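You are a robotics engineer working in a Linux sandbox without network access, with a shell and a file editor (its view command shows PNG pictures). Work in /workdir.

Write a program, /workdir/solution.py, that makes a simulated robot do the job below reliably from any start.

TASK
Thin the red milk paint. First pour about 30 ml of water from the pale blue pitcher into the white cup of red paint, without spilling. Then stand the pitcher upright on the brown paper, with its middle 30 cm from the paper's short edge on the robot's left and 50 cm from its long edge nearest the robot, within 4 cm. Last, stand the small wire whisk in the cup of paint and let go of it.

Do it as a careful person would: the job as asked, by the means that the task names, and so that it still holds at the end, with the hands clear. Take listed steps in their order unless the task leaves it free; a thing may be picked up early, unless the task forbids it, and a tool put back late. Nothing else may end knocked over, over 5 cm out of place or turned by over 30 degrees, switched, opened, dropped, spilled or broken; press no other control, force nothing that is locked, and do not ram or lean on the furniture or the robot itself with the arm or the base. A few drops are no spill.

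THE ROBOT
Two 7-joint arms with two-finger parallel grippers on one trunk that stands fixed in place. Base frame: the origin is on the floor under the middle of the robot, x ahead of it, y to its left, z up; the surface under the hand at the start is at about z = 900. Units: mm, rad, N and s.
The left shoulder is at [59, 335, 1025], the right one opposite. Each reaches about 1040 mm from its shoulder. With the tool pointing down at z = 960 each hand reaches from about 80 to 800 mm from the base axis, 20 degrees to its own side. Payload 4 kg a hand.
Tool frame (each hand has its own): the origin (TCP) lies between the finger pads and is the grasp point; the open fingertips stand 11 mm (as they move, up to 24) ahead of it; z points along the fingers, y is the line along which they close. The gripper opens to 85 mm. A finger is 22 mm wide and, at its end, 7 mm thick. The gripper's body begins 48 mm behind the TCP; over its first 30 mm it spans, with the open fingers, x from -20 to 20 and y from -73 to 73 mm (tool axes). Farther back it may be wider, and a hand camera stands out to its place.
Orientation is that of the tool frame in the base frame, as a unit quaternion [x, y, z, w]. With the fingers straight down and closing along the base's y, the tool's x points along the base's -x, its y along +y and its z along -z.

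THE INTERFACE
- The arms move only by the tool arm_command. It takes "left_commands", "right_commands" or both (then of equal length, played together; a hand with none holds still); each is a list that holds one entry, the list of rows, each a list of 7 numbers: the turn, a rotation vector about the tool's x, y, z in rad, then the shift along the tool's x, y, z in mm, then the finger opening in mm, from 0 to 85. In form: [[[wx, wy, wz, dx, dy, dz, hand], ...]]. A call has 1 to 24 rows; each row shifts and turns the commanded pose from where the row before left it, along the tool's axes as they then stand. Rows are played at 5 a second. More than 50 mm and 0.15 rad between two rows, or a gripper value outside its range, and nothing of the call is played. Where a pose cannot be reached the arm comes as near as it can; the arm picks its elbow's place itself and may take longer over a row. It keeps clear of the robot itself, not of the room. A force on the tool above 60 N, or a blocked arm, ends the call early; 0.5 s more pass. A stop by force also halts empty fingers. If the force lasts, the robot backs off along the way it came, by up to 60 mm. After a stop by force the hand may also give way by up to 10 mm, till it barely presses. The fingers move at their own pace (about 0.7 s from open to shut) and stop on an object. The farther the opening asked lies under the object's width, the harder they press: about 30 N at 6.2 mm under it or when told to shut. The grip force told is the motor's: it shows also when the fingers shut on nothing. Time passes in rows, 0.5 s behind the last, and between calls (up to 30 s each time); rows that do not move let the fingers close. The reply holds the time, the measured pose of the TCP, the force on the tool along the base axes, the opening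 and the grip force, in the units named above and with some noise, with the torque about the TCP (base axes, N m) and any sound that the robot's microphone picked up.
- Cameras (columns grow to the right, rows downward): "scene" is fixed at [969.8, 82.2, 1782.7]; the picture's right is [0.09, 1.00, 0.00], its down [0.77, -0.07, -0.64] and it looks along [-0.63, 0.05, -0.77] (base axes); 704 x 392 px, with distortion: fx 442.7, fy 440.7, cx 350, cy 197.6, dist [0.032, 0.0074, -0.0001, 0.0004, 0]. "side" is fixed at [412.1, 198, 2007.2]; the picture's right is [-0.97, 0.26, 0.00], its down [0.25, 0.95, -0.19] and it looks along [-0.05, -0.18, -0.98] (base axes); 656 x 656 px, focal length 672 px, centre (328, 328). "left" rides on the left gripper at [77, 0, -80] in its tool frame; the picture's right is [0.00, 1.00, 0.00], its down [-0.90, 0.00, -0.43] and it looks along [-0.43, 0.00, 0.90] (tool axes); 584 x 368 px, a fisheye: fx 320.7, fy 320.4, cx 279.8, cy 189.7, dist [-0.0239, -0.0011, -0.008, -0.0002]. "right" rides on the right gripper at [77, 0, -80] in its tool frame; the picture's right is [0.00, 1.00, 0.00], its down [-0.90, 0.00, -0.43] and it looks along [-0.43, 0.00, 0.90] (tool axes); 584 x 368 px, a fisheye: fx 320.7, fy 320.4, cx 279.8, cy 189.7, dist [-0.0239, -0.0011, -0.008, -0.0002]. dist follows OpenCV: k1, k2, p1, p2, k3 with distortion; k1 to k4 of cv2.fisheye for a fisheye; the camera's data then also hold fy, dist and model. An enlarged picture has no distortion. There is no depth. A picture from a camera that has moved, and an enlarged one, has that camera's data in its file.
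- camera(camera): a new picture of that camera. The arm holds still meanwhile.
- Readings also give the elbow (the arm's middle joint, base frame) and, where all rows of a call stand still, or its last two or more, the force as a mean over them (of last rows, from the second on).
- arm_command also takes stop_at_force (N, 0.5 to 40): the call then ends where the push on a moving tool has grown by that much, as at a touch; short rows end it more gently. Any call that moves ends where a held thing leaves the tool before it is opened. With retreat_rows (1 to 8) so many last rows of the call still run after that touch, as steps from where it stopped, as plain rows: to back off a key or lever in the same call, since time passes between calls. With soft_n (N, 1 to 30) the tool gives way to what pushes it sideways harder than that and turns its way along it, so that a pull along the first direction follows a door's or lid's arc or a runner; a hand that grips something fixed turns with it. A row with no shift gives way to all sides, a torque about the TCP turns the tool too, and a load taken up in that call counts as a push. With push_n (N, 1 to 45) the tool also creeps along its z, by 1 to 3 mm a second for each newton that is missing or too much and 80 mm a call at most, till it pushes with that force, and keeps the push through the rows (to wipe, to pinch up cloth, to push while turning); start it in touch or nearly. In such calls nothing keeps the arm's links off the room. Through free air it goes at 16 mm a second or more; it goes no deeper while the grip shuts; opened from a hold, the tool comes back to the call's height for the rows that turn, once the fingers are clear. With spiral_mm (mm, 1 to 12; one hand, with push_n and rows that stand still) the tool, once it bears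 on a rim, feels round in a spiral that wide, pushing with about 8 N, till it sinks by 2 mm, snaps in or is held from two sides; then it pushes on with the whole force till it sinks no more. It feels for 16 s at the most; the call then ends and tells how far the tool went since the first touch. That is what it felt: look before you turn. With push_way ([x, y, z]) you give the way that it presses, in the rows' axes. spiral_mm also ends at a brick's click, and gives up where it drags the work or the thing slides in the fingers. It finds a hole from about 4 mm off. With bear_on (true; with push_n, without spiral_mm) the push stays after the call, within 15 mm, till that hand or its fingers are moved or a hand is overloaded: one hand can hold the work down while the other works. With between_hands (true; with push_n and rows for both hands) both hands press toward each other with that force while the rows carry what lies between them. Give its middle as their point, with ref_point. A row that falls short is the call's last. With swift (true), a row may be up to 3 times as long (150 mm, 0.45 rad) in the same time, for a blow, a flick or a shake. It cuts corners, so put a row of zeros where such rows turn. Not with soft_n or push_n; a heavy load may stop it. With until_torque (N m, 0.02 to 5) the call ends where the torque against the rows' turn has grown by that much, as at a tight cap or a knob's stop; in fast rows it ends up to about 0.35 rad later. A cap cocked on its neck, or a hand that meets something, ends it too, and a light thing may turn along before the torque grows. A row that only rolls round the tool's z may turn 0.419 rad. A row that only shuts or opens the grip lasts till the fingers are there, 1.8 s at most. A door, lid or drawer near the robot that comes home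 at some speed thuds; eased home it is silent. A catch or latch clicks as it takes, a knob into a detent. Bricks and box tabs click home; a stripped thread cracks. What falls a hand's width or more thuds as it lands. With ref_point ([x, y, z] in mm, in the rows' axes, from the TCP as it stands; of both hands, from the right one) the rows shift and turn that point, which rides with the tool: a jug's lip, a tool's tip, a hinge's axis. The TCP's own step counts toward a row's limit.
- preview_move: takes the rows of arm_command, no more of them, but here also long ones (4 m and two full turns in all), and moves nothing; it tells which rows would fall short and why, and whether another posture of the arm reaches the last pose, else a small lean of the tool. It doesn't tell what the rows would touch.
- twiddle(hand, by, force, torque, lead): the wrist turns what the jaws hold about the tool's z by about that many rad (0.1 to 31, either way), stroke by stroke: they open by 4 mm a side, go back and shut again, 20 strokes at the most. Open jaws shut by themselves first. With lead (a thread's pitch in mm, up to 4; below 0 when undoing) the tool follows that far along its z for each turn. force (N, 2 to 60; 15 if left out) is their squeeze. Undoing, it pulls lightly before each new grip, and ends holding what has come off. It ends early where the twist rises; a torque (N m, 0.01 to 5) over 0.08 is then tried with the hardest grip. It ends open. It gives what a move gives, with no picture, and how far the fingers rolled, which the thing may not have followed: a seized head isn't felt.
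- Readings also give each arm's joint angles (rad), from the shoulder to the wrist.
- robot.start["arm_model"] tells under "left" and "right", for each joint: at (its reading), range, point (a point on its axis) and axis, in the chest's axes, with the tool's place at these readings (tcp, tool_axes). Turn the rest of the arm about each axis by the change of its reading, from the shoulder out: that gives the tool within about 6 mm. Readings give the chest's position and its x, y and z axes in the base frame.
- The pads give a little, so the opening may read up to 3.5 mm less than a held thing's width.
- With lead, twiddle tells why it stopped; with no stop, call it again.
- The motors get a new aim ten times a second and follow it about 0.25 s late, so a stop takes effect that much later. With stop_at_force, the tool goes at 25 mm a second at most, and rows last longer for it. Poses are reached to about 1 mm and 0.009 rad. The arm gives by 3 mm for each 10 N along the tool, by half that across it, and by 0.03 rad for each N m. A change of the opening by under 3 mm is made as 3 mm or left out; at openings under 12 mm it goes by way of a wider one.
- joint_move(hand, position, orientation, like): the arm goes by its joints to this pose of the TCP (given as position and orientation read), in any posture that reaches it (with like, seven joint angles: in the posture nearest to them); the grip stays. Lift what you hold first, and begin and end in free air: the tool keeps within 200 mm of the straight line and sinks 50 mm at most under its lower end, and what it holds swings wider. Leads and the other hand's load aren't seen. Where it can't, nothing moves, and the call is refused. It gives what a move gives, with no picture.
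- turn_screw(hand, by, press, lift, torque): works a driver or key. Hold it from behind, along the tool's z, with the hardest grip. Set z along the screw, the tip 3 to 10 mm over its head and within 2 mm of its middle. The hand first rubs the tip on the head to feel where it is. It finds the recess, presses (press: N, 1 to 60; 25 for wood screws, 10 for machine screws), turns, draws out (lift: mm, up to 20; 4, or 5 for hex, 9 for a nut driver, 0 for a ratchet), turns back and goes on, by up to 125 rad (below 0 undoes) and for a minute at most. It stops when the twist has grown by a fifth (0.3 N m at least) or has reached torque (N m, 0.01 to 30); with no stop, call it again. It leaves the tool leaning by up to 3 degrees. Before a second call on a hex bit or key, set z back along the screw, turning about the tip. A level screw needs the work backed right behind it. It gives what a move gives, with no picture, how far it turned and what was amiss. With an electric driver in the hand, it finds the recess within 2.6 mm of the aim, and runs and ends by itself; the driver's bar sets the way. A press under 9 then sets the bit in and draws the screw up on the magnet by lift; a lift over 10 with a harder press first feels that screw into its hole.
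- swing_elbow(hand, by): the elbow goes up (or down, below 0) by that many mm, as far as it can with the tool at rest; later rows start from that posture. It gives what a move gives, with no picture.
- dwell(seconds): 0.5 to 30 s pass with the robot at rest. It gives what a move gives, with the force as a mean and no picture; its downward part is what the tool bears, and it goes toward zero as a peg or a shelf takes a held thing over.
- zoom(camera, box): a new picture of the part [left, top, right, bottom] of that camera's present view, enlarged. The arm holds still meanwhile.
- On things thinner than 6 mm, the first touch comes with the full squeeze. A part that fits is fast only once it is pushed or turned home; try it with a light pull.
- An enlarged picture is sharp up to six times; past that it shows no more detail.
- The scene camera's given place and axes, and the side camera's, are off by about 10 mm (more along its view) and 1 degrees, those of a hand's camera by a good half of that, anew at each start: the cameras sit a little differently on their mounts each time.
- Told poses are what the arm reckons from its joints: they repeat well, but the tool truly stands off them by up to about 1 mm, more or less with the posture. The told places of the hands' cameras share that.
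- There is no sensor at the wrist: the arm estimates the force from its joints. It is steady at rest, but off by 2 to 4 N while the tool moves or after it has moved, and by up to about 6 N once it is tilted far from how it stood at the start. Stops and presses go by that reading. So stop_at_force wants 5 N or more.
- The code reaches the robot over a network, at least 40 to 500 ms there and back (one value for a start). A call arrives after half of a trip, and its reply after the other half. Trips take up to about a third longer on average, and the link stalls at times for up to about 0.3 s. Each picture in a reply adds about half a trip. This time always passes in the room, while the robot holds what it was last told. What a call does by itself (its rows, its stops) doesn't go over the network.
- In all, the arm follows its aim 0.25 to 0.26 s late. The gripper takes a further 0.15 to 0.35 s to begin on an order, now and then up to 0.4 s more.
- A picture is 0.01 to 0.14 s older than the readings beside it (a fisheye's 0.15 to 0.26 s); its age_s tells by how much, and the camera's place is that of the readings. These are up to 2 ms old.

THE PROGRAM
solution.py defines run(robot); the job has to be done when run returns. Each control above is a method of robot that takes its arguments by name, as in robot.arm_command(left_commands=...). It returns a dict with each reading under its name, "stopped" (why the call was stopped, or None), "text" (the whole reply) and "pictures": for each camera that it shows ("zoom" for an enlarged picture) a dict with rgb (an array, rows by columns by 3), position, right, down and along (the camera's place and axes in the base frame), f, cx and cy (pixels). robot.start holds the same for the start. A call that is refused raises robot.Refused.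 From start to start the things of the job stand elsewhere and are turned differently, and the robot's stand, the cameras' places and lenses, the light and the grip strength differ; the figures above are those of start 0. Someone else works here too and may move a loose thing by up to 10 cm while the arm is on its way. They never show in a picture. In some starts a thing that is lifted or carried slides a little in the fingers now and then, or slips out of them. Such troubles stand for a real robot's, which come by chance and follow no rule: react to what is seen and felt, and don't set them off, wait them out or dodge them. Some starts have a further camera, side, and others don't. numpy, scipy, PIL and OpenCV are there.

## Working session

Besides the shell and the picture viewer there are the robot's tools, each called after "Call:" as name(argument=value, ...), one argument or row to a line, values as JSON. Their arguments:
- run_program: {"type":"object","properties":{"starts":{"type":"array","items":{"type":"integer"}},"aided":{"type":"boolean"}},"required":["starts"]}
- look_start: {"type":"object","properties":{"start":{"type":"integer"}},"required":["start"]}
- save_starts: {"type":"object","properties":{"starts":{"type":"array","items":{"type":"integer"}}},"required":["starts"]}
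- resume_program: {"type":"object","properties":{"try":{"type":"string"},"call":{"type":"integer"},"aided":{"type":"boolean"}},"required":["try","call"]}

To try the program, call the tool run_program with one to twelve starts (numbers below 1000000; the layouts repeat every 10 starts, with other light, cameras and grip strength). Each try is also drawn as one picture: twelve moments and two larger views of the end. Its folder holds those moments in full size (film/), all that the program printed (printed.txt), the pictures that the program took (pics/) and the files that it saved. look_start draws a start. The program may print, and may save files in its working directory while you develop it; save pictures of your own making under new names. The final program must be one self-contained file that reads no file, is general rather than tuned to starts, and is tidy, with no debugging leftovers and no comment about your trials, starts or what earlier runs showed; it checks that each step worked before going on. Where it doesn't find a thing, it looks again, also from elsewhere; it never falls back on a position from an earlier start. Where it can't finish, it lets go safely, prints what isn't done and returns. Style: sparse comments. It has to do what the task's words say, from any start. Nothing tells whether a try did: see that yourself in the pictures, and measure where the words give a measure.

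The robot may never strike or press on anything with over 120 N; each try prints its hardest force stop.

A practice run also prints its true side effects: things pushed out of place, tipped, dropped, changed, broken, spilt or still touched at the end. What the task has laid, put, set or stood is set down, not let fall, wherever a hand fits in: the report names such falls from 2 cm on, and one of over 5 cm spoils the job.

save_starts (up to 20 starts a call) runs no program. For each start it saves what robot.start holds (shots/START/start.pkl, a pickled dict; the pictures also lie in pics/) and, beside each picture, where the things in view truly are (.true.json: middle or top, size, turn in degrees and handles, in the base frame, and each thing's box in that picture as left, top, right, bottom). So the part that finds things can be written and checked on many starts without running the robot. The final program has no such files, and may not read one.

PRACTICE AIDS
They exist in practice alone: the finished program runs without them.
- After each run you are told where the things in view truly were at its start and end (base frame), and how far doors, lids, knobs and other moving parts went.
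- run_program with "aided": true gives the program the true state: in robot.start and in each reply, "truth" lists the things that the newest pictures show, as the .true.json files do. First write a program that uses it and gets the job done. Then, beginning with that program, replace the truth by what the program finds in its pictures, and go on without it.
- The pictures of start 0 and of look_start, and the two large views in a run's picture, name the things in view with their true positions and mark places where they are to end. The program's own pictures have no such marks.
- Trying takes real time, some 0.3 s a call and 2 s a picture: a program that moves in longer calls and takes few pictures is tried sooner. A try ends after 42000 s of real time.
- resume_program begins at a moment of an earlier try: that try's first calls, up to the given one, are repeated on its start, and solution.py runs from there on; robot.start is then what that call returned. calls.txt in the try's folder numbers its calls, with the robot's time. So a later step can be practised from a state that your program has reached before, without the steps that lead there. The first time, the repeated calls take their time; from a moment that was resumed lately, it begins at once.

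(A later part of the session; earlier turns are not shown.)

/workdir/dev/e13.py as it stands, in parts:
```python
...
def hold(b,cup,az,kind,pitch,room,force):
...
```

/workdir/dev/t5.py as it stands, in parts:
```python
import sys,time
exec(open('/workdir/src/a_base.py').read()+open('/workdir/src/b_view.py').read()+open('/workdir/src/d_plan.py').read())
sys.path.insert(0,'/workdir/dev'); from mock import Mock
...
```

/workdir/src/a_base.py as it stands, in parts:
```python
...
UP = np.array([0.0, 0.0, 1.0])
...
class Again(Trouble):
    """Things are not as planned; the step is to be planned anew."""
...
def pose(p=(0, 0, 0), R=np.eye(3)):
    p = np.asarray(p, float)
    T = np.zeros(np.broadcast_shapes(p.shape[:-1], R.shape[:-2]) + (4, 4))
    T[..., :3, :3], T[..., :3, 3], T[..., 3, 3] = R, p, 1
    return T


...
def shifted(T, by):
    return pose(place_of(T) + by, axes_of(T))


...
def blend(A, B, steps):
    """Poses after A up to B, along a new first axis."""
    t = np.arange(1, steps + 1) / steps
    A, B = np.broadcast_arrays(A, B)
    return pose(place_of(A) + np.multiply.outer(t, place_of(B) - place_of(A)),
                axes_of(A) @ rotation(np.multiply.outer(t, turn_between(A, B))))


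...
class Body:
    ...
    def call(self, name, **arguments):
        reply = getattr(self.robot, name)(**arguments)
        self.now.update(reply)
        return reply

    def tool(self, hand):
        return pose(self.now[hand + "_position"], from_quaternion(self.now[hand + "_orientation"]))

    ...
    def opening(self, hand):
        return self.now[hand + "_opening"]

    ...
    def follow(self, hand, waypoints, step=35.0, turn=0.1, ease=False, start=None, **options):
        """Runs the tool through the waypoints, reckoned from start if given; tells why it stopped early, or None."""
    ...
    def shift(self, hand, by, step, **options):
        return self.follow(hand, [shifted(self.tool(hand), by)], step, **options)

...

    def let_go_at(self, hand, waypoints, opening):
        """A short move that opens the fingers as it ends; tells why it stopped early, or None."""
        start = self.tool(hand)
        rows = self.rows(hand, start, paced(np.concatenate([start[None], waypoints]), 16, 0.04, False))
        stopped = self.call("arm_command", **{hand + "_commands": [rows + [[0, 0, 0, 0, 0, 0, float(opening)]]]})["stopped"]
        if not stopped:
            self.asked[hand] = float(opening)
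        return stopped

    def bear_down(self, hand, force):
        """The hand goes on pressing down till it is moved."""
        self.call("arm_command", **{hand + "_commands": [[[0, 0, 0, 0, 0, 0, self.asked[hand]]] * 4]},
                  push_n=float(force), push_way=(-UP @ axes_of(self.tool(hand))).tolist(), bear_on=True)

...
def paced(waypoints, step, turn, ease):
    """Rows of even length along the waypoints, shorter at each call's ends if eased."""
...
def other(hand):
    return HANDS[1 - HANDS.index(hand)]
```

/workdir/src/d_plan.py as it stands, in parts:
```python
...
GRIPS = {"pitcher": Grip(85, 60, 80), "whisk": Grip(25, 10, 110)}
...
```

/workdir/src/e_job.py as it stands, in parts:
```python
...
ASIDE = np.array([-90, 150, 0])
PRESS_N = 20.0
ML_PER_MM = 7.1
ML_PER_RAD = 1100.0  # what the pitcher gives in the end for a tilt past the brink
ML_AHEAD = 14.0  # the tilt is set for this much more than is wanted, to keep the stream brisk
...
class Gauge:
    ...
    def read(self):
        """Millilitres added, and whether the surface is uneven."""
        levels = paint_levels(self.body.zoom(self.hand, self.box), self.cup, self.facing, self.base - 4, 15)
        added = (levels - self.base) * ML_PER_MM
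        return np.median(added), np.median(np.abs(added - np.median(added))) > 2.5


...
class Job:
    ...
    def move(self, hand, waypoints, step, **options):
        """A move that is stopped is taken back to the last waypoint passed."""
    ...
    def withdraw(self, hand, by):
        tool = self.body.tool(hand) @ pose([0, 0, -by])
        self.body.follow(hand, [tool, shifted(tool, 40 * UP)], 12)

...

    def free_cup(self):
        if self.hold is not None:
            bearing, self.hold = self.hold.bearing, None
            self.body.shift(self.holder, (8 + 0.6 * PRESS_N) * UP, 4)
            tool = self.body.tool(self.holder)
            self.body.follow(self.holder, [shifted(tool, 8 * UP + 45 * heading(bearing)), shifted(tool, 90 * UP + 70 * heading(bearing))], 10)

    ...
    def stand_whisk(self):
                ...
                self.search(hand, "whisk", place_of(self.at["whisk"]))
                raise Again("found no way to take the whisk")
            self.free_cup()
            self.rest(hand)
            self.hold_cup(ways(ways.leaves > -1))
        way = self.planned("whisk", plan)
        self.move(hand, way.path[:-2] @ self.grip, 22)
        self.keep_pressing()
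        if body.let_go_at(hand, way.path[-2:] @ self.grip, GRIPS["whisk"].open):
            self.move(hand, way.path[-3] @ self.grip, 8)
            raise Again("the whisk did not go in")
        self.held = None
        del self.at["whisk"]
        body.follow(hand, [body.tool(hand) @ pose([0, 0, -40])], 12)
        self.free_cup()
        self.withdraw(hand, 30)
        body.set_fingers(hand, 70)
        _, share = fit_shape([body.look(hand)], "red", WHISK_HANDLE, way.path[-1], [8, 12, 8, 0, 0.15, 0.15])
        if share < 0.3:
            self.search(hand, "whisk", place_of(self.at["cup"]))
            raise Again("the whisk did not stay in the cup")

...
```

```bash
cd /workdir; cat src/d_plan.py; cat dev/mc.py; cat dev/sum2.sh
```

```text
# ---------------------------------------------------------------- planning

BALLS = {
    "pitcher": np.array([[0, 0, 66, 65], [0, 0, 110, 50], [48, 0, 131, 15], [65, 0, 142, 7]]
                        + [[*p, 26] for p in np.r_[ring(33, 26)[::6], ring(42, 48)[::6]]]
                        + [[*p, 10] for p in ring(46, 136)[::5]] + [[*p, 11] for p in JUG_HANDLE]),
    "cup": np.array([[*p, 24] for p in np.r_[ring(38, 55)[::4], ring(28, 22)[::8]]]),
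    "whisk": np.array([[-38, 0, 0, 7], [-12, 0, 0, 7], [14, 0, 0, 7], [40, 0, 0, 7], [72, 0, 0, 12], [104, 0, 0, 17.0]])}
Grip = collections.namedtuple("Grip", "open held back")
GRIPS = {"pitcher": Grip(85, 60, 80), "whisk": Grip(25, 10, 110)}
CARRY_HEIGHT = 18.0
JUG_CENTRE = np.array([0, 0, 55.0])
FIRST_TILT, DRY_TILT, MOST_TILT = rad([38, 57, 78])
TILTS = np.linspace(FIRST_TILT, MOST_TILT, 5)


def angles_of(T):
    """Heading and downward tilt of a pose's x."""
    return np.arctan2(-T[..., 0, 1], T[..., 1, 1]), np.arctan2(-T[..., 2, 0], T[..., 2, 2])


def jug_grip(side, lean):
    """The tool in the pitcher's frame: one finger in the neck, the other behind the handle."""
    down = np.array([[0, side, 0], [side, 0, 0], [0, 0, -1.0]]).T
    return pose([-76.5, 0, 117], about("y", rad(15)) @ down @ about("y", lean))


def whisk_grip(side, lean, along):
    return pose([along, 0, 17], about("y", -lean) @ np.diag([side, -side, -1.0]))


def pouring(cup, yaw, tilt):
    """The pitcher's pose at a tilt, with its lip toward the cup's middle and its belly clear of the rim."""
    yaw, tilt = np.broadcast_arrays(yaw, tilt)
    back = np.interp(np.degrees(tilt), [30, 45, 60], [42, 19, 13])
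    high = np.interp(np.degrees(tilt), [30, 45, 60, 75], [165, 133, 108, 102])
    R = about("z", yaw) @ about("y", tilt)
    return pose(place_of(cup) - heading(yaw) * back[..., None] + high[..., None] * UP - R @ JUG_LIP, R)


def pressing(cup, bearing, pitch):
    """The tool that comes from this bearing and lays its open fingers on the cup's rim."""
    R = about("z", bearing + np.pi) @ about("y", pitch) @ np.array([[0, 0, 1], [0, -1, 0], [1, 0, 0.0]]).T
    return pose(place_of(cup) + CUP_RIM * UP + 24 * heading(bearing) + R @ [11, 0, -2], R)


def whisk_in_cup(cup, bearing, roll, above=0.0):
    """The whisk with its wires on the cup's bottom and its handle on the rim, or on its way there."""
    R = about("z", bearing + np.pi) @ about("y", rad(41 if above else 37.5)) @ about("x", roll)
    return pose(place_of(cup) + (20.5 + above) * UP - max(26 - above / 3, 0) * heading(bearing) - R @ WHISK_HEAD, R)


class Room:
    """Distances to whatever stands on the table, from a map of heights and from balls."""
    CELL = 10.0
    LOW = np.array([60.0, -700.0, TABLE])
    SHAPE = (92, 150, 30)

    def __init__(self, heights):
        self.balls, self.radii = np.array([[0, 0, -9e3]]), np.zeros(1)
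        solid = np.arange(self.SHAPE[2]) * self.CELL <= np.broadcast_to(heights, self.SHAPE[:2])[..., None]
        self.field = ndimage.distance_transform_edt(~solid).astype(np.float32) * self.CELL

    @classmethod
    def floor(cls):
        return cls.LOW + np.stack(np.meshgrid(*map(np.arange, cls.SHAPE[:2]), 0, indexing="ij"), -1)[:, :, 0] * cls.CELL

    def beside(self, balls, radii):
        room = copy.copy(self)
        room.balls, room.radii = np.r_[self.balls, balls], np.r_[self.radii, radii]
        return room

    def including(self, name, T):
        return self.beside(carry(T, BALLS[name][:, :3]), BALLS[name][:, 3])

    def gap(self, points, radii):
        at = (points - self.LOW) / self.CELL
        inside = np.clip(at, 0, np.array(self.SHAPE) - 1)
        distance = ndimage.map_coordinates(self.field, np.moveaxis(inside, -1, 0), order=1)
        standing = (np.hypot(distance, norm(at - inside) * self.CELL) - radii).min(-1)
        return np.minimum(standing, gap_between(points, radii, self.balls, self.radii))

    def gap_of(self, name, T):
        return self.gap(carry(T, BALLS[name][:, :3]), BALLS[name][:, 3])


class Ways(dict):
    """Ways to do a step, as arrays with one entry for each way. Ease below 0 is unfit, 1 is ample."""
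    __getattr__ = dict.__getitem__

    def __call__(self, index):
        return Ways({key: value[index] for key, value in self.items()})

    @property
    def merit(self):
        return np.sqrt(np.maximum(self.ease, 0)) - self.cost

    @property
    def top(self):
        return self.merit[self.ease > 0].max(initial=-2)

    def best(self, count, kind=None):
        """The best that are fit; only one of each kind, if kinds are given."""
        order = np.argsort(-self.merit)
        order = order[self.ease[order] > 0]
        if kind is not None:
            order = order[np.sort(np.unique(np.round(kind[order]), axis=0, return_index=True)[1])]
        return self(order[:count])

    def times(self, options):
        """Each of these ways with each of the options."""
        i, j = combinations(np.arange(len(self.ease)), np.arange(len(options.ease)))
        a, b = self(i), options(j)
        return Ways({**a, **b}, ease=np.minimum(a.ease, b.ease), cost=a.cost + b.cost)


def combinations(*lists):
    return [grid.ravel() for grid in np.meshgrid(*lists, indexing="ij")]


def ease_of(arm, q, room, opening, fingers=True):
    """How well a posture keeps off joint limits, full stretch and obstacles."""
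    balls = arm.balls(q, opening)
    keep = np.ones(len(BALL_RADII), bool)
    keep[:3], keep[FINGERS] = False, fingers
    return np.min([(arm.slack(q) - 0.08) / 0.25, (np.abs(q[:, 3]) - 0.2) / 0.4, (arm.own_gap(balls) - 25) / 50,
                   (room.gap(balls[:, keep], BALL_RADII[keep]) - 8) / 30, np.ones(len(q))], 0)


def track(arm, q, ease, paths, room, opening, fingers=True):
    """Follows tool paths (ways x steps) as the arm would; gives the postures and each way's least ease."""
    postures, q, ease = np.zeros(paths.shape[:2] + (7,)), q.copy(), ease.copy()
    for step in range(paths.shape[1]):
        live = np.flatnonzero(ease > 0)
        if len(live):
            new, reached = arm.solve(paths[live, step], q[live], 4)
            reached &= np.abs(new - q[live]).max(1) < 0.9
            ease[live] = np.minimum(ease[live], np.where(reached, ease_of(arm, new, room, opening, fingers), -1))
            q[live] = new
        postures[:, step] = q
    return postures, ease


def approaches(arm, near, work, ready, cost, room, opening):
    """Ways to the work poses: by the joints to an entry posture, then straight to ready and on to the work."""
    q, i = arm.postures(work, near, max(10, 600 // len(work)))
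    work, ready, low = work[i], ready[i], np.arange(len(i)) % 3 == 2
    inward = unit((arm.shoulder - place_of(ready)) * [1, 1, 0])
    entry = shifted(ready, np.where(low[:, None], 5 * UP + 25 * inward, 50 * UP + 30 * inward))
    paths = np.concatenate([work[None], blend(work, ready, 3), blend(ready, entry, 1)]).swapaxes(0, 1)
    postures, ease = track(arm, q, np.ones(len(q)), paths, room, opening, False)
    return Ways(index=i, q=q, entry=postures[:, -1], approach=postures, ready=ready, ease=ease, cost=cost[i] + 0.1 * low)


def grasps(arm, near, name, T, room, misses=0):
    if name == "pitcher":
        side, lean = combinations([1, -1], rad([0, -13, 13, -19, 19]))
        grips, cost = np.array(list(map(jug_grip, side, lean))), (lean / rad(22)) ** 4
    else:
        side, lean = combinations([1, -1], rad([0, 20, -18]))
        along = (-27, -35, -18)[misses % 3]
        grips, cost = np.array([whisk_grip(*option, along) for option in zip(side, lean)]), 1.2 * lean ** 2 + 0.2 * (lean < 0)
    ways = approaches(arm, near, T @ grips, T @ grips @ pose([0, 0, -GRIPS[name].back]), cost, room, GRIPS[name].open)
    ways["grip"] = grips[ways.index]
    return ways.best(110, np.c_[ways.index, ways.q[:, [0, 2, 4]] * 3])


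def holds(arm, near, cup, room):
    bearing, pitch = combinations(rad(np.arange(0, 360, 10.0)), rad([8, 16]))
    work = pressing(cup, bearing, pitch)
    ways = approaches(arm, near, work, shifted(work, 70 * UP + 50 * heading(bearing)), 4 * pitch ** 2, room, 85)
    ways.update(bearing=bearing[ways.index], pitch=pitch[ways.index])
    return ways.best(90, np.c_[ways.index, ways.q[:, 4] > 0, ways.q[:, 2] > 0])


def jug_routes(start, ends, swing, bow, room, steps=14):
    """Pitcher paths that turn by swing and bow sideways; between their ends they are upright and as low as can be."""
    t = np.arange(steps + 1) / steps
    (yaw, first), (_, last) = angles_of(start), angles_of(ends)
    leaving, arriving = ramp(t, 0.55, 0.2), ramp(t, 0.45, 0.8)
    R = about("z", yaw + np.outer(swing, np.minimum(t / 0.9, 1))) @ about("y", first * leaving + np.outer(last, arriving))
    a, b = carry(start, JUG_CENTRE[None]), carry(ends, JUG_CENTRE[None])
    places = a + (b - a) * t[:, None] + np.cross(UP, unit(b - a)) * np.outer(bow, np.sin(np.pi * t))[..., None]
    low = TABLE + CARRY_HEIGHT + JUG_CENTRE[2]
    places[..., 2] = low + np.maximum(a[..., 2] - low, 0) * leaving + np.maximum(b[..., 2] - low, 0) * arriving
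    paths = pose(places - R @ JUG_CENTRE, R)
    lifts = np.array([0, 15, 30, 45, 60.0])
    clear = [room.gap_of("pitcher", shifted(paths, lift * UP)) > 12 for lift in lifts[:-1]]
    lift = lifts[np.argmax(clear + [np.ones_like(clear[0])], 0)]
    lift[:, [0, -1]] *= np.c_[first + 0 * last, last] < rad(20)
    lift[:, 1:-1] = ndimage.maximum_filter1d(lift, 3, axis=1)[:, 1:-1]
    paths = shifted(paths, lift[..., None] * UP)
    return Ways(path=paths, swing=swing, ease=np.minimum(room.gap_of("pitcher", paths[:, 1:-1]).min(1) / 10, 1),
                cost=lift.mean(1) / 200 + np.abs(bow) / 2000 + np.abs(swing) / 40)


SWINGS, BOWS = combinations(rad(np.arange(-300, 301, 12.0)), [0, -90, 90, -180, 180])


def carried(arm, ways, routes, room, name, back):
    """Each grasp with each route that the arm can follow and then draw back from; in batches, to spare memory."""
    found = []
    for batch in np.array_split(np.arange(len(ways.ease)), len(ways.ease) // 5 + 1):
        both = ways(batch).times(routes)
        tools = both.path @ both.grip[:, None]
        tools = np.concatenate([tools, tools[:, -1:] @ pose([0, 0, -back])], 1)
        postures, ease = track(arm, both.q, both.ease, tools, room, GRIPS[name].held)
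        found.append(Ways(both, postures=postures, ease=ease)(ease > 0))
    return Ways({key: np.concatenate([part[key] for part in found]) for key in found[0]})


def pours(arm, ways, jug, cup, room):
    yaw = angles_of(jug)[0] + SWINGS
    tipping = pouring(cup, yaw[:, None], TILTS)
    routes = jug_routes(jug, tipping[:, 0], SWINGS, BOWS, room.including("cup", cup))
    routes.update(yaw=yaw, path=np.concatenate([routes.path, tipping[:, 1:]], 1),
                  ease=np.minimum(routes.ease, room.gap_of("pitcher", tipping).min(1) / 10))
    return carried(arm, ways, routes.best(200), room.including("cup", cup), "pitcher", 0)


def placings(arm, ways, jug, spot, room):
    turned = about("z", angles_of(jug)[0] + SWINGS)
    ends = pose(spot - turned @ JUG_MIDDLE, turned)
    routes = jug_routes(jug, ends, SWINGS, BOWS, room)
    routes["path"] = np.concatenate([routes.path, ends[:, None]], 1)
    return carried(arm, ways, routes.best(200), room, "pitcher", 65)


def dips(arm, ways, whisk, cup, room):
    bearing, roll = combinations(rad(np.arange(0, 360, 15.0)), rad([0, -25, 25, -50, 50]))
    lifted = shifted(whisk, 130 * UP)
    over, *inside = [whisk_in_cup(cup, bearing, roll, above) for above in (123, 63, 15, 0)]
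    paths = np.concatenate([[lifted + 0 * over], blend(lifted, over, 8), inside]).swapaxes(0, 1)
    ease = np.minimum(room.gap_of("whisk", paths[:, :-2]).min(1) / 12, 1)
    routes = Ways(handle=bearing, roll=roll, path=paths, ease=ease, cost=0.15 * roll ** 2)
    return carried(arm, ways.best(24, np.c_[ways.index, ways.q[:, [0, 2, 4]] * 1.5]), routes, room, "whisk", 60)


def handle_clears(handle, bearing):
    return np.abs(wrap(handle - bearing)) > rad(112)


def leaving_room(ways, holder, worker, name, options):
    """Adds to each hold's cost what it takes from the other arm's best way with that thing."""
    balls = holder.balls(ways.q)[:, 3:]
    postures = np.concatenate([options.approach[:, ::2], options.postures], 1)
    path = options.path[:, :-2] if name == "whisk" else options.path
    links = worker.balls(postures.reshape(-1, 7), GRIPS[name].held)[:, 5:].reshape(len(postures), postures.shape[1] * 20, 3)
    thing = carry(path, BALLS[name][:, :3]).reshape(len(path), path.shape[1] * len(BALLS[name]), 3)
    swept = np.concatenate([links, thing], 1)
    radii = np.r_[np.tile(BALL_RADII[5:] + 8, postures.shape[1]), np.tile(BALLS[name][:, 3], path.shape[1])]
    merits = np.zeros(len(balls))
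    for k, own in enumerate(balls):
        ease = np.minimum(options.ease, gap_between(swept, radii, own, BALL_RADII[3:]) / 22)
        if name == "whisk":
            ease[~handle_clears(options.handle, ways.bearing[k])] = -1
        merits[k] = Ways(options, ease=ease).top
    return Ways(ways, leaves=merits, cost=ways.cost + (1 - merits) * (1 if name == "pitcher" else 0.4))
import os; os.environ['OMP_NUM_THREADS']=os.environ['OPENBLAS_NUM_THREADS']='1'
exec(open('/workdir/dev/joblib.py').read())
import io,contextlib,multiprocessing as mp
class Kin(Mock):
    def __init__(s):
        Mock.__init__(s,0); s.arms={h:Arm(s.start,h) for h in HANDS}; s.q={h:np.array(s.start[h+'_joint angles']) for h in HANDS}; s.open={h:85. for h in HANDS}; s.j=None; s.notes=[]
    def rep(s,h):
        T=s.arms[h].forward(s.q[h][None])[0][0]
        return {'stopped':None,h+'_position':place_of(T),h+'_orientation':quaternion(axes_of(T)),h+'_joint angles':s.q[h],h+'_opening':s.open[h]}
    def joint_move(s,hand,position,orientation,like): s.q[hand]=np.array(like); return s.rep(hand)
    def dwell(s,seconds): return {'stopped':None}
    def arm_command(s,left_commands=None,right_commands=None,**o):
        h='left' if left_commands else 'right'; T=s.arms[h].forward(s.q[h][None])[0][0]
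        for r in (left_commands or right_commands)[0]:
            T=T@pose(r[3:6],rotation(np.array(r[:3]))); s.q[h]=s.arms[h].solve(T[None],s.q[h][None],3)[0][0]
            s.open[h]=r[6] or (60 if T[2,3]>960 else 10)
        return s.rep(h)
Job.confirm=lambda j,h,n:None
Job.see_grip=lambda j:None
Job.check_grip=lambda j:None
Job.mind_grip=lambda j,strictly=True:None
Job.press=Job.keep_pressing=lambda j:None
Job.search=lambda j,*a:None
Body.look=lambda b,h:None
fit_shape=lambda *a:(None,1)
def meter(j,yaw):
    j.tilt=FIRST_TILT; j.tip(yaw,rad(74),.05); j.tip(yaw,FIRST_TILT,.05); j.poured=30
Job.meter=meter
_sd=Job.set_down
def sd(j,T):
    f=j.body.follow; j.body.follow=lambda h,w,st,**o:f(h,[T@j.grip] if 'stop_at_force' in o else w,st); _sd(j,T); del j.body.follow; print('put',end=' ')
Job.set_down=sd
def layout(k):
    r=np.random.default_rng(k); at,stand,H=R[100]; d=r.integers(-1,2,2)*50; d3=np.r_[d,0]
    H=ndimage.shift(H,d/10,order=0,mode='nearest'); room=Room(H); W=shifted(at['whisk'],d3)
    while True:
        yaw=r.uniform(-np.pi,np.pi); J=pose(np.r_[r.uniform([500,150],[710,340]),TABLE]+d3+19.6*heading(yaw),about('z',yaw)); C=pose(np.r_[r.uniform([190,-235],[530,-115]),TABLE]+d3)
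        if room.including('whisk',W).gap(place_of(C)[None,None]+40*UP,np.zeros(1))>38 and norm(place_of(C)-carry(W,np.array([[x,0,0] for x in(-40,40,110)]))).min()>90: break
    return dict(pitcher=J,cup=C,whisk=W),stand+d3,room,d
def one(k):
    at,stand,room,d=layout(k); t=time.time(); out=io.StringIO()
    def survey(j):
        j.at=dict(at); j.stand=stand; j.fixed=room
        for h in HANDS: j.rest(h)
    Job.survey=survey
    with contextlib.redirect_stdout(out): run(Kin())
    o=out.getvalue().replace('\n',' ').replace('Trying again: ','').replace('Done, with about 30 ml poured.','OK')
    s='%d d%s jug %s %d cup %s %.0fs %s'%(k,d,carry(at['pitcher'],np.array([[-19.6,0,0]]))[0,:2].round(),D(angles_of(at['pitcher'])[0]),place_of(at['cup'])[:2].round(),time.time()-t,o[:110]+' ... '+o[-150:] if len(o)>260 else o)
    print(s,flush=True)
if __name__=='__main__':
    with mp.Pool(2) as p: p.map(one,eval(sys.argv[1]),1)
#!/bin/sh
cd /workdir; for D in runs/$1*; do O=$D/out.txt; echo "== ${D#*start} $(grep -h -E ' press ' $O | tr -s ' ' | cut -c1-50 | tr '\n' '|')"; grep gauge $O | awk '{printf "%s/%s ", $4,$6; r[NR]=$NF; t[NR]=$1} END{for(i=2;i<=NR;i++){x=(r[i]-r[i-1])/(t[i]-t[i-1]); if(x>m)m=x}; printf " dt %.1f", t[NR-1]-t[NR-2]}' | tail -c ${2:-150}; echo; grep -h -E "SETTLE|FINAL|again|end real|Stopped|Could|whisk share|SOUND|REFUSED|Error" $O | tr -s ' ' | sed 's/None//g; s/Trying again: //' | cut -c1-60 | tr '\n' '|'; echo; done
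```

```bash
cd /workdir; cat src/c3_find.py | head -75; cat dev/t54.py; cat dev/joblib.py; cat dev/mc_a.txt | cut -c1-170 | head -70
```

```text
# ---------------------------------------------------------------- finding things

def disc(inner, outer, step):
    reach = np.arange(-(outer // step), outer // step + 1) * step
    distance = np.hypot(*np.meshgrid(reach, reach))
    kernel = ((distance >= inner) & (distance <= outer)).astype(np.float32)
    return kernel / kernel.sum()


def best_spot(score, grid):
    i = np.unravel_index(score.argmax(), score.shape)
    return grid[i], score[i]


def find_jug(views):
    step = 5.0
    grid = table_grid(step)
    score = sum(cv2.filter2D(layer(views, "blue", grid + height * UP)[0], -1, disc(0, radius, step))
                for height, radius in ((20, 52), (60, 64), (120, 48))) / 3
    spot, score = best_spot(score, grid)
    if score < 0.45:
        return None
    views = sorted(views, key=lambda view: norm(view.eye - spot))[:6]
    T, _ = fit_shape(views, "blue", JUG_BODY, pose(spot), [20, 20, 0, 0, 0, 0], (25, 10))
    turned, covered = T @ pose(R=about("z", rad(np.arange(0, 360, 8.0)))), 0
    for view in views:
        gain = (2 * colour(view, "blue") - 0.8) * view.free * (1 - silhouette(view, T, JUG_BODY[:-2]))
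        covered = covered + np.array([gain[silhouette(view, J, JUG_BODY[-2:] + JUG_EAR) > 0].sum() for J in turned])
    return refind_jug(views, turned[covered.argmax()])


def refind_jug(views, T):
    T, share = fit_shape(views, "blue", JUG, T, [15, 15, 0, 0, 0, 0.2])
    return T if share > 0.55 else None


def find_cup(views):
    """A pale rim with red paint under it."""
    step = 4.0
    grid = table_grid(step)
    paint = cv2.filter2D(layer(views, "red", grid + 44 * UP)[0], -1, disc(0, 40, step))
    rim = cv2.filter2D(layer(views, "pale", grid + CUP_RIM * UP)[0], -1, disc(50, 60, step))
    spot, score = best_spot(np.minimum(paint, 0.6) * rim, grid)
    return refind_cup(views, pose(spot)) if score > 0.12 else None


def refind_cup(views, T):
    """Lays a ring on the bright ridge of the rim."""
    reach = np.arange(-95, 96.0)
    grid = place_of(T) + np.stack(np.meshgrid(reach, reach, CUP_RIM, indexing="ij"), -1)[:, :, 0]
    total, weights = 0.0, 1e-9
    for view in views:
        pixels = view.project(grid)
        image = view.sample(np.log(view.rgb[..., 2] + 8), pixels)
        ridge = np.clip(10 * (cv2.GaussianBlur(image, (0, 0), 1) - cv2.GaussianBlur(image, (0, 0), 4)), -1, 1)
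        weight = ndimage.minimum_filter(view.usable(pixels), 7) * (300 / norm(view.eye - place_of(T))) ** 4
        total, weights = total + weight * ridge, weights + weight
    kernel = disc(CUP_RADIUS - 1.5, CUP_RADIUS + 1.5, 1.0)
    shown = cv2.filter2D((weights > 1e-6).astype(np.float32), -1, kernel)
    score = (cv2.filter2D((total / weights).astype(np.float32), -1, kernel) / np.maximum(shown, 0.4))[65:-65, 65:-65]
    peak = summit(score)
    return None if peak is None or score.max() < 0.45 else shifted(T, np.r_[peak - 30, 0])


def find_whisk(views):
    """The whisk lying on the table: a thin red bar with pale wires at one end."""
    step = 2.0
    grid = table_grid(step, TABLE + 8)
    red, pale = layer(views, "red", grid)[0], layer(views, "pale", grid)[0]
    i, j = np.nonzero(red > 0.5)
    if not len(i):
        return None
    yaws = rad(np.arange(0, 360, 4.0))
exec(open('/workdir/dev/joblib.py').read())
L=rec('035_start133'); e=[e for e in L if e['tag']=='confirm' and e['camera']=='left'][-1]; j=state(133,e); arm=j.body.arms['left']; room=Room(0.)
import multiprocessing as mp
def row(a):
    x,y=a; o=[]
    for yaw in range(-180,180,30):
        g=grasps(arm,j.body.joints('left'),'pitcher',pose([x,y,900],about('z',rad(yaw))),room); o.append('%4.1f'%g.top if g.top>-1 else '  --')
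    return '%d %4d '%a+' '.join(o)
print('        ',' '.join('%4d'%y for y in range(-180,180,30)))
with mp.Pool(2) as P: print('\n'.join(P.map(row,[(x,y) for x in (400,480,560,640,720,800,850) for y in (30,200,400)])))
exec(open('/workdir/dev/off.py').read()); exec(compile(open('/workdir/src/e_job.py').read(),'e_job','exec'))
sys.path.insert(0,'/workdir/dev'); from mock import Mock
np.set_printoptions(linewidth=200,suppress=True,precision=2)
D=lambda a:np.round(np.degrees(wrap(np.array(a)))).astype(int)
R=pickle.load(open('/workdir/dev/rooms2.pkl','rb'))
def state(n,e):
    j=Job(Mock(n%10)); _,j.stand,H=R[100+n%10]; j.fixed=Room(H); j.at=dict(e['at']); j.held=e['held']; j.grip=e['grip']
    for h in HANDS:
        j.body.now[h+'_joint angles']=e['q'][h]; j.body.now[h+'_position']=place_of(e['tools'][h]); j.body.now[h+'_orientation']=quaternion(axes_of(e['tools'][h])); j.body.now[h+'_opening']=e['opening'][h]
    if e['bearing'] is not None: j.hold=Ways(bearing=e['bearing'])
    return j
def terms(arm,q,room,opening,fingers=True):
    balls = arm.balls(q, opening); keep = np.ones(len(BALL_RADII), bool); keep[:3], keep[FINGERS] = False, fingers
    return np.array([(arm.slack(q) - 0.08) / 0.25, (np.abs(q[:, 3]) - 0.2) / 0.4, (arm.own_gap(balls) - 25) / 50,(room.gap(balls[:, keep], BALL_RADII[keep]) - 8) / 30]).T
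def deaths(arm,w,room):
    import collections
    st=(np.abs(np.diff(w.postures,axis=1)).sum(2)>0).sum(1); q=w.postures[:,-1]; T=terms(arm,q,room,60); c=collections.Counter()
    for k in range(len(st)):
        if w.ease[k]>0: c['ok']+=1; continue
        why='unreached' if T[k].min()>0 else ['slack%d'%np.minimum(q[k]-arm.low,arm.high-q[k]).argmin(),'stretch','own','room'][T[k].argmin()]
        c[(int(st[k])//3*3,why)]+=1
    return sorted(c.items(),key=str)
6 d[0 0] jug [578. 221.] -56 cup [ 526. -159.] 14s put OK 
7 d[50  0] jug [722. 301.] -178 cup [ 399. -199.] 48s found no way to the pitcher. the hand on the cup leaves no room to pour. found no way to the pitcher. the hand ... e
8 d[ 50 -50] jug [617. 250.] 175 cup [ 536. -238.] 15s put OK 
9 d[ 0 50] jug [693. 205.] 130 cup [ 339. -127.] 18s put OK 
10 d[50 50] jug [724. 228.] -105 cup [ 414. -169.] 12s put OK 
11 d[-50 -50] jug [477. 280.] -155 cup [ 351. -241.] 15s put OK 
12 d[  0 -50] jug [540. 134.] 161 cup [ 309. -257.] 290s put put OK 
13 d[50 50] jug [551. 373.] 41 cup [ 575. -151.] 84s put put OK 
14 d[-50  50] jug [598. 363.] -50 cup [ 358. -119.] 101s put put OK 
15 d[50 50] jug [622. 209.] 114 cup [ 434. -167.] 16s put OK 
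16 d[0 0] jug [520. 216.] -25 cup [ 401. -232.] 20s put OK 
17 d[50 50] jug [667. 270.] -122 cup [ 313. -139.] 90s put put OK 
18 d[50  0] jug [609. 166.] 78 cup [ 570. -167.] 22s put found no way on with the pitcher. put OK 
19 d[0 0] jug [558. 161.] 153 cup [ 296. -149.] 15s put OK 
20 d[ 50 -50] jug [576. 199.] -14 cup [ 379. -276.] 62s put put OK 
21 d[-50  50] jug [474. 382.] -28 cup [ 370. -161.] 15s put OK 
22 d[50  0] jug [726. 160.] 127 cup [ 429. -162.] 12s put OK 
23 d[-50  50] jug [496. 336.] -107 cup [ 300. -135.] 98s put put OK 
24 d[  0 -50] jug [621. 196.] -34 cup [ 382. -217.] 74s put put OK 
25 d[  0 -50] jug [545. 170.] -180 cup [ 191. -262.] 80s put put found no way on with the pitcher. put OK 
26 d[50  0] jug [564. 285.] -96 cup [ 516. -169.] 15s put OK 
27 d[-50  50] jug [475. 261.] -67 cup [457. -90.] 15s put OK 
28 d[ 0 50] jug [661. 206.] 139 cup [ 207. -145.] 87s put put OK 
29 d[ 50 -50] jug [659. 150.] 2 cup [ 284. -283.] 22s found no way to the pitcher. the hand on the cup leaves no room to pour. found no way to the pitcher. the hand ... e
30 d[-50 -50] jug [469. 213.] -26 cup [ 406. -181.] 93s put put OK 
31 d[ 0 50] jug [641. 290.] -156 cup [ 420. -180.] 16s put OK 
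32 d[ 50 -50] jug [691. 258.] 168 cup [ 396. -247.] 13s put OK 
33 d[50  0] jug [741. 198.] 25 cup [ 440. -192.] 23s found no way to the pitcher. the hand on the cup leaves no room to pour. found no way to the pitcher. the hand ... e 
34 d[-50 -50] jug [501. 224.] 134 cup [ 305. -190.] 14s put OK 
35 d[-50   0] jug [646. 330.] -15 cup [ 173. -235.] 55s put put OK 
36 d[  0 -50] jug [688. 177.] -37 cup [ 422. -224.] 23s found no way to the pitcher. the hand on the cup leaves no room to pour. found no way to the pitcher. the hand ...
37 d[-50  50] jug [464. 334.] 58 cup [ 248. -131.] 14s put OK 
38 d[-50   0] jug [601. 271.] -90 cup [ 457. -230.] 95s put put OK 
39 d[50  0] jug [598. 329.] -126 cup [ 466. -143.] 15s put OK 
40 d[ 0 50] jug [571. 314.] -9 cup [ 438. -172.] 89s put put OK 
41 d[ 0 50] jug [526. 357.] 96 cup [ 479. -143.] 16s put OK 
42 d[-50  50] jug [615. 224.] 94 cup [ 293. -141.] 102s put put OK 
43 d[0 0] jug [504. 309.] -164 cup [ 390. -208.] 14s put OK 
44 d[ 50 -50] jug [635. 284.] -87 cup [ 295. -182.] 75s put put found no way to take the whisk. found no way to take the whisk. found no way to take the whisk. found  ...
45 d[50  0] jug [710. 304.] 10 cup [ 413. -141.] 23s found no way to the pitcher. the hand on the cup leaves no room to pour. found no way to the pitcher. the hand ... e 
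46 d[ 0 50] jug [557. 318.] -152 cup [ 508. -175.] 17s put OK 
47 d[-50  50] jug [548. 220.] 91 cup [ 469. -147.] 16s put OK 
48 d[-50   0] jug [561. 297.] 32 cup [ 212. -222.] 17s put OK 
49 d[-50   0] jug [532. 269.] 34 cup [ 363. -233.] 97s put put OK 
50 d[50 50] jug [665. 385.] 120 cup [ 321. -107.] 15s put OK 
51 d[ 0 50] jug [554. 242.] -69 cup [ 457. -159.] 14s put OK 
52 d[50  0] jug [553. 196.] -37 cup [ 562. -127.] 12s put OK 
53 d[ 50 -50] jug [620. 277.] 79 cup [ 276. -205.] 18s put OK 
54 d[-50 -50] jug [467. 210.] 7 cup [ 169. -230.] 73s put put OK 
55 d[50 50] jug [596. 244.] 133 cup [408. -95.] 16s put OK 
56 d[ 0 50] jug [706. 338.] -174 cup [ 375. -157.] 16s put OK 
57 d[-50  50] jug [627. 265.] -11 cup [ 274. -166.] 23s found no way to the pitcher. the hand on the cup leaves no room to pour. found no way to the pitcher. the hand ...
58 d[  0 -50] jug [551. 140.] 137 cup [ 478. -268.] 13s put OK 
59 d[50  0] jug [575. 222.] 117 cup [ 303. -216.] 62s put put OK 
60 d[-50 -50] jug [461. 288.] -170 cup [ 434. -219.] 10s put OK 
61 d[0 0] jug [699. 187.] 179 cup [ 423. -155.] 11s put OK 
62 d[0 0] jug [684. 307.] 5 cup [ 270. -136.] 12s found no way to the pitcher. the hand on the cup leaves no room to pour. found no way to the pitcher. the hand ... e pit
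63 d[0 0] jug [541. 246.] 177 cup [ 258. -214.] 61s put put OK 
64 d[ 0 50] jug [514. 261.] 8 cup [ 482. -175.] 69s put put OK 
65 d[-50 -50] jug [529. 143.] 7 cup [ 460. -214.] 65s put put OK 
```

```bash
cd /workdir; python3 - <<'E'
import re
p='src/a_base.py'; s=open(p).read()
a=s.index('    def let_go_at('); b=s.index('    def bear_down(')
s=s[:a]+'''    def let_go_at(self, hand, waypoints, opening, back, rise):
        """In one call the hand goes there, opens and draws back, while the other one rises; tells whether all that ran."""
        start, beside = self.tool(hand), self.tool(other(hand))
        rows = self.rows(hand, start, paced(np.concatenate([start[None], waypoints]), 16, 0.04, False)) + [[0] * 6 + [opening]]
        rising = self.rows(other(hand), beside, blend(beside, shifted(beside, rise * UP), 5))
        commands = {hand + "_commands": [rows + [[0, 0, 0, 0, 0, -back / 4, opening]] * 4 + [[0] * 6 + [opening]]],
                    other(hand) + "_commands": [[[0] * 6 + [self.asked[other(hand)]]] * len(rows) + rising]}
        return not self.call("arm_command", **commands)["stopped"]

'''+s[b:]
open(p,'w').write(s)
p='src/e_job.py'; s=open(p).read()
s=s.replace('''PRESS_N = 20.0
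''','''PRESS_N = 20.0
RELIEF = 20.0  # how far the pressing hand rises to be free of the cup
''')
s=s.replace('''    def free_cup(self):
        if self.hold is not None:
            bearing, self.hold = self.hold.bearing, None
            self.body.shift(self.holder, (8 + 0.6 * PRESS_N) * UP, 4)
''','''    def free_cup(self, risen=False):
        if self.hold is not None:
            bearing, self.hold = self.hold.bearing, None
            if not risen:
                self.body.shift(self.holder, RELIEF * UP, 4)
''')
a=s.index('        if body.let_go_at('); b=s.index('        self.withdraw(hand, 30)')
s=s[:a]+'''        sizes = GRIPS["whisk"]
        ran = body.let_go_at(hand, way.path[-2:] @ self.grip, sizes.open, 40, RELIEF)
        if not ran and body.opening(hand) < sizes.held + 5:
            self.move(hand, way.path[-3] @ self.grip, 8)
            raise Again("the whisk did not go in")
        self.held = None
        del self.at["whisk"]
        body.asked[hand] = float(sizes.open)
        if not ran:
            body.follow(hand, [way.path[-1] @ self.grip @ pose([0, 0, -40])], 12)
        self.free_cup(risen=ran)
'''+s[b:]
open(p,'w').write(s)
E
cat src/c3_find.py | sed -n 75,200p; grep -n "JUG" src/c2_colour.py src/b_view.py src/c1_calib.py | head -30; for f in dev/x*.py; do echo "## $f"; head -c 600 $f; done | head -120
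```

```text
    yaws = rad(np.arange(0, 360, 4.0))

    def probe(image, xs, ys):
        offsets = np.einsum("yab,pb->pya", about("z", yaws), [[x, y, 0] for x in xs for y in ys]) / step
        padded = np.pad(image, 60)
        return sum(padded[i[:, None] + 60 + o[:, 0], j[:, None] + 60 + o[:, 1]] for o in np.round(offsets).astype(int)) / len(offsets)

    length = np.linspace(-36, 36, 7)
    score = probe(red, length, [0]) - probe(red, length, [-10, 10]) - probe(red, [-50, 52, 60], [0]) \
        + np.minimum(probe(pale, [52, 60, 68, 76], [-2, 2]), 0.4)
    k, y = np.unravel_index(score.argmax(), score.shape)
    if score[k, y] < 0.6:
        return None
    return refind_whisk(views, pose(grid[i[k], j[k]], about("z", yaws[y]) @ about("y", -rad(4.5))))


def refind_whisk(views, T):
    T, share = fit_shape(views, "red", WHISK_HANDLE, T, [6, 6, 0, 0, 0, 0.1], (7, 4, 3))
    return T if share > 0.42 else None


FIND = {"pitcher": find_jug, "cup": find_cup, "whisk": find_whisk}
REFIND = {"pitcher": refind_jug, "cup": refind_cup, "whisk": refind_whisk}


def largest(mask):
    labels, _ = ndimage.label(ndimage.binary_opening(mask, iterations=2))
    return labels == 1 + np.bincount(labels.ravel(), minlength=2)[1:].argmax()


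def fit_line(along, across):
    """Slope and offset of the line that most of the points lie on."""
    offsets = across - np.outer(np.linspace(-0.3, 0.3, 61), along)
    votes = np.exp(-0.5 * ((offsets[:, :, None] - offsets[:, None]) / 6) ** 2).sum(2)
    s, k = np.unravel_index(votes.argmax(), votes.shape)
    close = np.abs(offsets[s] - offsets[s, k]) < 12
    return np.polyfit(along[close], across[close], 1)


def find_stand(views):
    """The place on the paper where the pitcher is to stand."""
    step = 4.0
    grid = table_grid(step) - [30, 0, 0]
    paper, seen = layer(views, "paper", grid)
    sheet = largest(paper > 0.5)
    rows, columns = np.flatnonzero(sheet.sum(1) > 40), np.flatnonzero(sheet.sum(0) > 40)
    last, first = sheet.shape[1] - 1 - sheet[rows, ::-1].argmax(1), sheet[:, columns].argmax(0)
    left = grid[rows, last][seen[rows, np.minimum(last + 3, sheet.shape[1] - 1)]]
    near = grid[first, columns][seen[np.maximum(first - 3, 0), columns]]
    if min(len(left), len(near)) < 30:
        return None
    (a, left_at), (b, near_at) = fit_line(left[:, 0], left[:, 1] + step / 2), fit_line(near[:, 1], near[:, 0] - step / 2)
    return np.r_[np.linalg.solve([[-a, 1], [1, -b]], [left_at - FROM_LEFT * np.hypot(1, a), near_at + FROM_NEAR * np.hypot(1, b)]), TABLE]


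def height_map(views, things):
    """Heights of what else is on the table: space is taken where no view shows paper through it."""
    floor = Room.floor()
    sheet = np.argwhere(largest(layer(views, "paper", floor)[0] > 0.4))[:, ::-1].astype(np.int32)
    sheet = cv2.fillConvexPoly(np.zeros(floor.shape[:2], np.float32), cv2.convexHull(sheet), 1)
    inner = cv2.erode(sheet, np.ones((3, 3)))
    cells = floor[:, :, None] + (np.arange(22) + 0.5)[:, None] * Room.CELL * UP
    clear, taken = 0, 0
    for view in views:
        pixels = view.project(cells)
        known = cv2.dilate(sum(silhouette(view, T, SHAPES[name]) for name, T in things.items()), np.ones((9, 9)))
        ground = (view.on_plane(pixels, TABLE) - Room.LOW)[..., 1::-1] / Room.CELL
        telling = (view.sample(view.free * (known == 0), pixels) > 0.99) & (view.sample(inner, ground) > 0.5)
        bare = view.sample(cv2.erode(colour(view, "paper"), np.ones((3, 3))), pixels) > 0.5
        clear, taken = clear + (telling & bare), taken + (telling & ~bare)
    heights = np.cumprod((clear == 0) & (taken >= 2), 2).sum(2) * Room.CELL
    heights[:, np.flatnonzero(sheet.sum(0) > 20).max() + 9:] = UNSURVEYED_HEIGHT
    return ndimage.maximum_filter(heights, 3)


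def paint_levels(view, cup, facing, low, high):
    """The height at which the liquid ends on the cup's inner wall, at several headings. Paint is redder than the
    wall, water on top of it less so."""
    heights = low[:, None] + np.arange(0, high, 0.05)
    directions = heading(facing[:, None] + rad(np.linspace(-4, 4, 15)))
    points = place_of(cup) + directions[:, :, None] * (43 + 0.11 * heights)[:, None, :, None] + heights[:, None, :, None] * UP
    rgb = view.sample(view.rgb, view.project(points)) + 4
    redness = np.median(np.log(rgb[..., 0] / rgb[..., 1]), 1)
    sign = -1 if np.percentile(redness[:, :40], 75) > 0.55 else 1
    edge = sign * ndimage.gaussian_filter1d(redness, 10, axis=1, order=1, mode="nearest")
    return heights[np.arange(len(heights)), edge.argmax(1)]
src/c2_colour.py:80:JUG_LIP = np.array([72, 0, 147.0])
src/c2_colour.py:81:JUG_MIDDLE = np.array([-12, 0, 0.0])
src/c2_colour.py:82:JUG_HANDLE = np.array([[-60, 0, 39], [-88, 0, 60], [-99, 0, 79], [-103, 0, 103], [-96, 0, 135], [-85, 0, 150], [-72, 0, 140],
src/c2_colour.py:84:JUG_BODY = lathe(jug_rings())
src/c2_colour.py:85:JUG_EAR = lathe(tube(JUG_HANDLE, 16, 13))
src/c2_colour.py:86:JUG = JUG_BODY + JUG_EAR
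src/c2_colour.py:91:SHAPES = {"pitcher": JUG, "cup": lathe([ring(46, 0), ring(60, CUP_RIM)]),
## dev/x0.py

import pickle,sys,time,traceback,base64,zlib,os
np.set_printoptions(linewidth=200,suppress=True,precision=2)
D=lambda a:np.round(np.degrees(wrap(np.array(a)))).astype(int)
TRUTH={}; LOG=[]; JOB=[]; LAST=[0,0]
_call=Body.call
def call(self,name,**a):
    r=_call(self,name,**a)
    for t in r.get('truth',[]) or []: TRUTH[t['name']]=t
    if r.get('stopped'): print('STOP',name,str(r['stopped'])[:80])
    if TRUTH['paint cup']['tilt']>5: raise SystemExit
    return r
Body.call=call
def say(*a):
    t=JOB[0].body.now['time']; r=time.time(); print('%5.1f [%.0f/%.1f]'%(t,r-LAST[1],t-LAST[0]),*a); LA## dev/x1.py
DEFAULT=dict(force=19,pitch=8,lean=0,bear=True,bearing=-120,release='old',touches=4)
def bear(j,force,lean,rows=4):
    b=j.body; h=j.holder; way=-UP*np.cos(lean)-heading(j.hold.bearing)*np.sin(lean)
    b.call('arm_command',**{h+'_commands':[[[0,0,0,0,0,0,b.asked[h]]]*rows]},push_n=float(np.clip(force-j.f0@way,1,45)),push_way=(way@axes_of(b.tool(h))).tolist(),bear_on=True)
def state(j):
    f=j.body.force(j.holder)-j.f0; c=TRUTH['paint cup']; return 'F r%.0f t%.0f z%.0f z=%.1f cup %d,%d/%d'%(f@heading(j.hold.bearing),f@heading(j.hold.bearing+np.pi/2),f[2],j.body.tool(j.holder)[2,3],*c['centre## dev/x2.py
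DEFAULT=dict(touches=7,dip=6,gentle=True,letgo=True,release=None,soon=False,film=False)
def state(j):
    f=j.body.force(j.holder); c=TRUTH['paint cup']; return 'Fz%.0f z=%.1f cup %d,%d/%d'%(f[2]-j.unloaded,j.body.tool(j.holder)[2,3],*c['centre'][:2],c['yaw'])
def experiment(j,V):
    b=j.body
    j.hold_cup(one_hold(j,-120,8)); say('pressed')
    def plan(ways,whisk):
        ways=dips(b.arms['left'],ways,whisk,j.at['cup'],j.room('left','whisk')); return ways(handle_clears(ways.handle,j.hold.bearing))
    way=j.planned('whisk',plan); say('whisk',D(way.handle),D(way.roll),b.opening('left'))
  ## dev/x3.py

FORCES=[12,19,30]
def set_force(j,F):
    b=j.body; h=j.holder
    b.call('arm_command',**{h+'_commands':[[[0,0,0,0,0,0,b.asked[h]]]*8]},push_n=float(F+j.unloaded),push_way=(-UP@axes_of(b.tool(h))).tolist(),bear_on=True)
def scene(j,tag):
    p=j.body.call('camera',camera='scene')['pictures']['scene']; cv2.imwrite('scene_%s.png'%tag,np.ascontiguousarray(p['rgb'])[...,::-1])
def meter(self,yaw):
    b=self.body; self.tilt=FIRST_TILT; brink=DRY_TILT
    self.move(self.worker,[pouring(self.at['cup'],yaw,self.tilt)@self.grip],5,turn=.02); scene(self,'0')
    for k in range(6):
        F=FORCES[(O## dev/x4.py

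VARS=[(8,0),(2.5,2.5),(8,-2.5),(2.5,0),(8,2.5),(2.5,-2.5)]
def fine(g):
    v=g.body.zoom(g.hand,g.box); r=(paint_levels(v,g.cup,g.facing,g.base-4,9)-g.base)*7.1; m=np.median(r); return '%.1f~%.1f'%(m,np.abs(r-m).mean())
def pour(j):
    import os
    b=j.body; n=int(os.getcwd().split('start')[-1]); h=j.holder
    ways=j.rated_for_whisk(holds(b.arms[h],b.joints(h),j.at['cup'],j.room(None,'cup'))); ways=ways(ways.pitch<rad(10)); ways=ways(ways.ease>.8) if (ways.ease>.8).any() else ways
    j.rest(j.worker); j.hold_cup(ways)
    def plan(ways,whisk):
        ways=dips(b.arms['left'],ways,whisk,## dev/x5.py

def amount(g): return '%.1f'%np.mean([_read(g)[0] for _ in range(2)])
class Lap:
    def __init__(s,b): s.b=b; s.o=[]; s.t=time.time(); s.s=b.now['time']
    def __call__(s,tag):
        s.o.append('%s %.0f/%.1f'%(tag,time.time()-s.t,s.b.now['time']-s.s)); s.t=time.time(); s.s=s.b.now['time']
def cupnow(j):
    j.body.look(j.holder); c=TRUTH['paint cup']; return c['centre'][:2],c['yaw'],c['tilt']
def pour(j):
    import os
    b=j.body; n=int(os.getcwd().split('start')[-1]); h=j.holder; v=n//10
    ways=j.rated_for_whisk(holds(b.arms[h],b.joints(h),j.at['cup'],j.room(None,'cup')))
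    j.rest(## dev/x6.py

def amount(g): return '%.1f'%np.mean([_read(g)[0] for _ in range(2)])
def cupnow(j):
    j.body.look(j.holder); c=TRUTH['paint cup']; return c['centre'][:2],c['yaw'],c['tilt']
def pour(j):
    import os
    b=j.body; n=int(os.getcwd().split('start')[-1]); h=j.holder; v=(n//10)%4
    ways=j.rated_for_whisk(holds(b.arms[h],b.joints(h),j.at['cup'],j.room(None,'cup')))
    j.rest(j.worker); j.hold_cup(ways)
    def plan(ways,whisk):
        ways=dips(b.arms['left'],ways,whisk,j.at['cup'],j.room('left','whisk')); return ways(handle_clears(ways.handle,j.hold.bearing))
    if v:
        way=j.planne## dev/x7.py

PICS=[]
def snap(j,tag):
    p=j.body.call('camera',camera='scene')['pictures']['scene']; PICS.append((j.body.now['time'],tag,cv2.imencode('.png',np.ascontiguousarray(p['rgb']))[1]))
def cupnow(j):
    j.body.look(j.holder); c=TRUTH['paint cup']; w=TRUTH['mini whisk']; return c['centre'][:2],c['yaw'],c['tilt'],w['centre'],w['yaw'],w['tilt']
def rws(b,hand,start,pts,step,turn,opening):
    r=np.array(b.rows(hand,start,paced(np.concatenate([start[None],np.reshape(pts,(-1,4,4))]),step,turn,False))); r[:,6]=opening; return r
def both(b,L,R=None):
    if R is None: r=b.call('arm_command',left_comm## dev/x8.py

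VARS=[{},dict(step=2.5),dict(step=45),dict(to=46),dict(force=9),dict(force=34),dict(bear=False),dict(bear=False,force=9),dict(stir=1),dict(to=0),dict(bear=False,force=34),dict(to=28)]
def pour(j):
    import os
    global PRESS_N
    b=j.body; n=int(os.getcwd().split('start')[-1]); h=j.holder; V=dict(step=16,to=15,force=20,bear=True,stir=0); V.update(VARS[(n//10)%12]); say('X',VARS[(n//10)%12])
    PRESS_N=V['force']
    if not V['bear']: b.bear_down=lambda *a:None
    ways=j.rated_for_whisk(holds(b.arms[h],b.joints(h),j.at['cup'],j.room(None,'cup')))
    j.rest(j.worker); j.hold_cup(ways)
  
```

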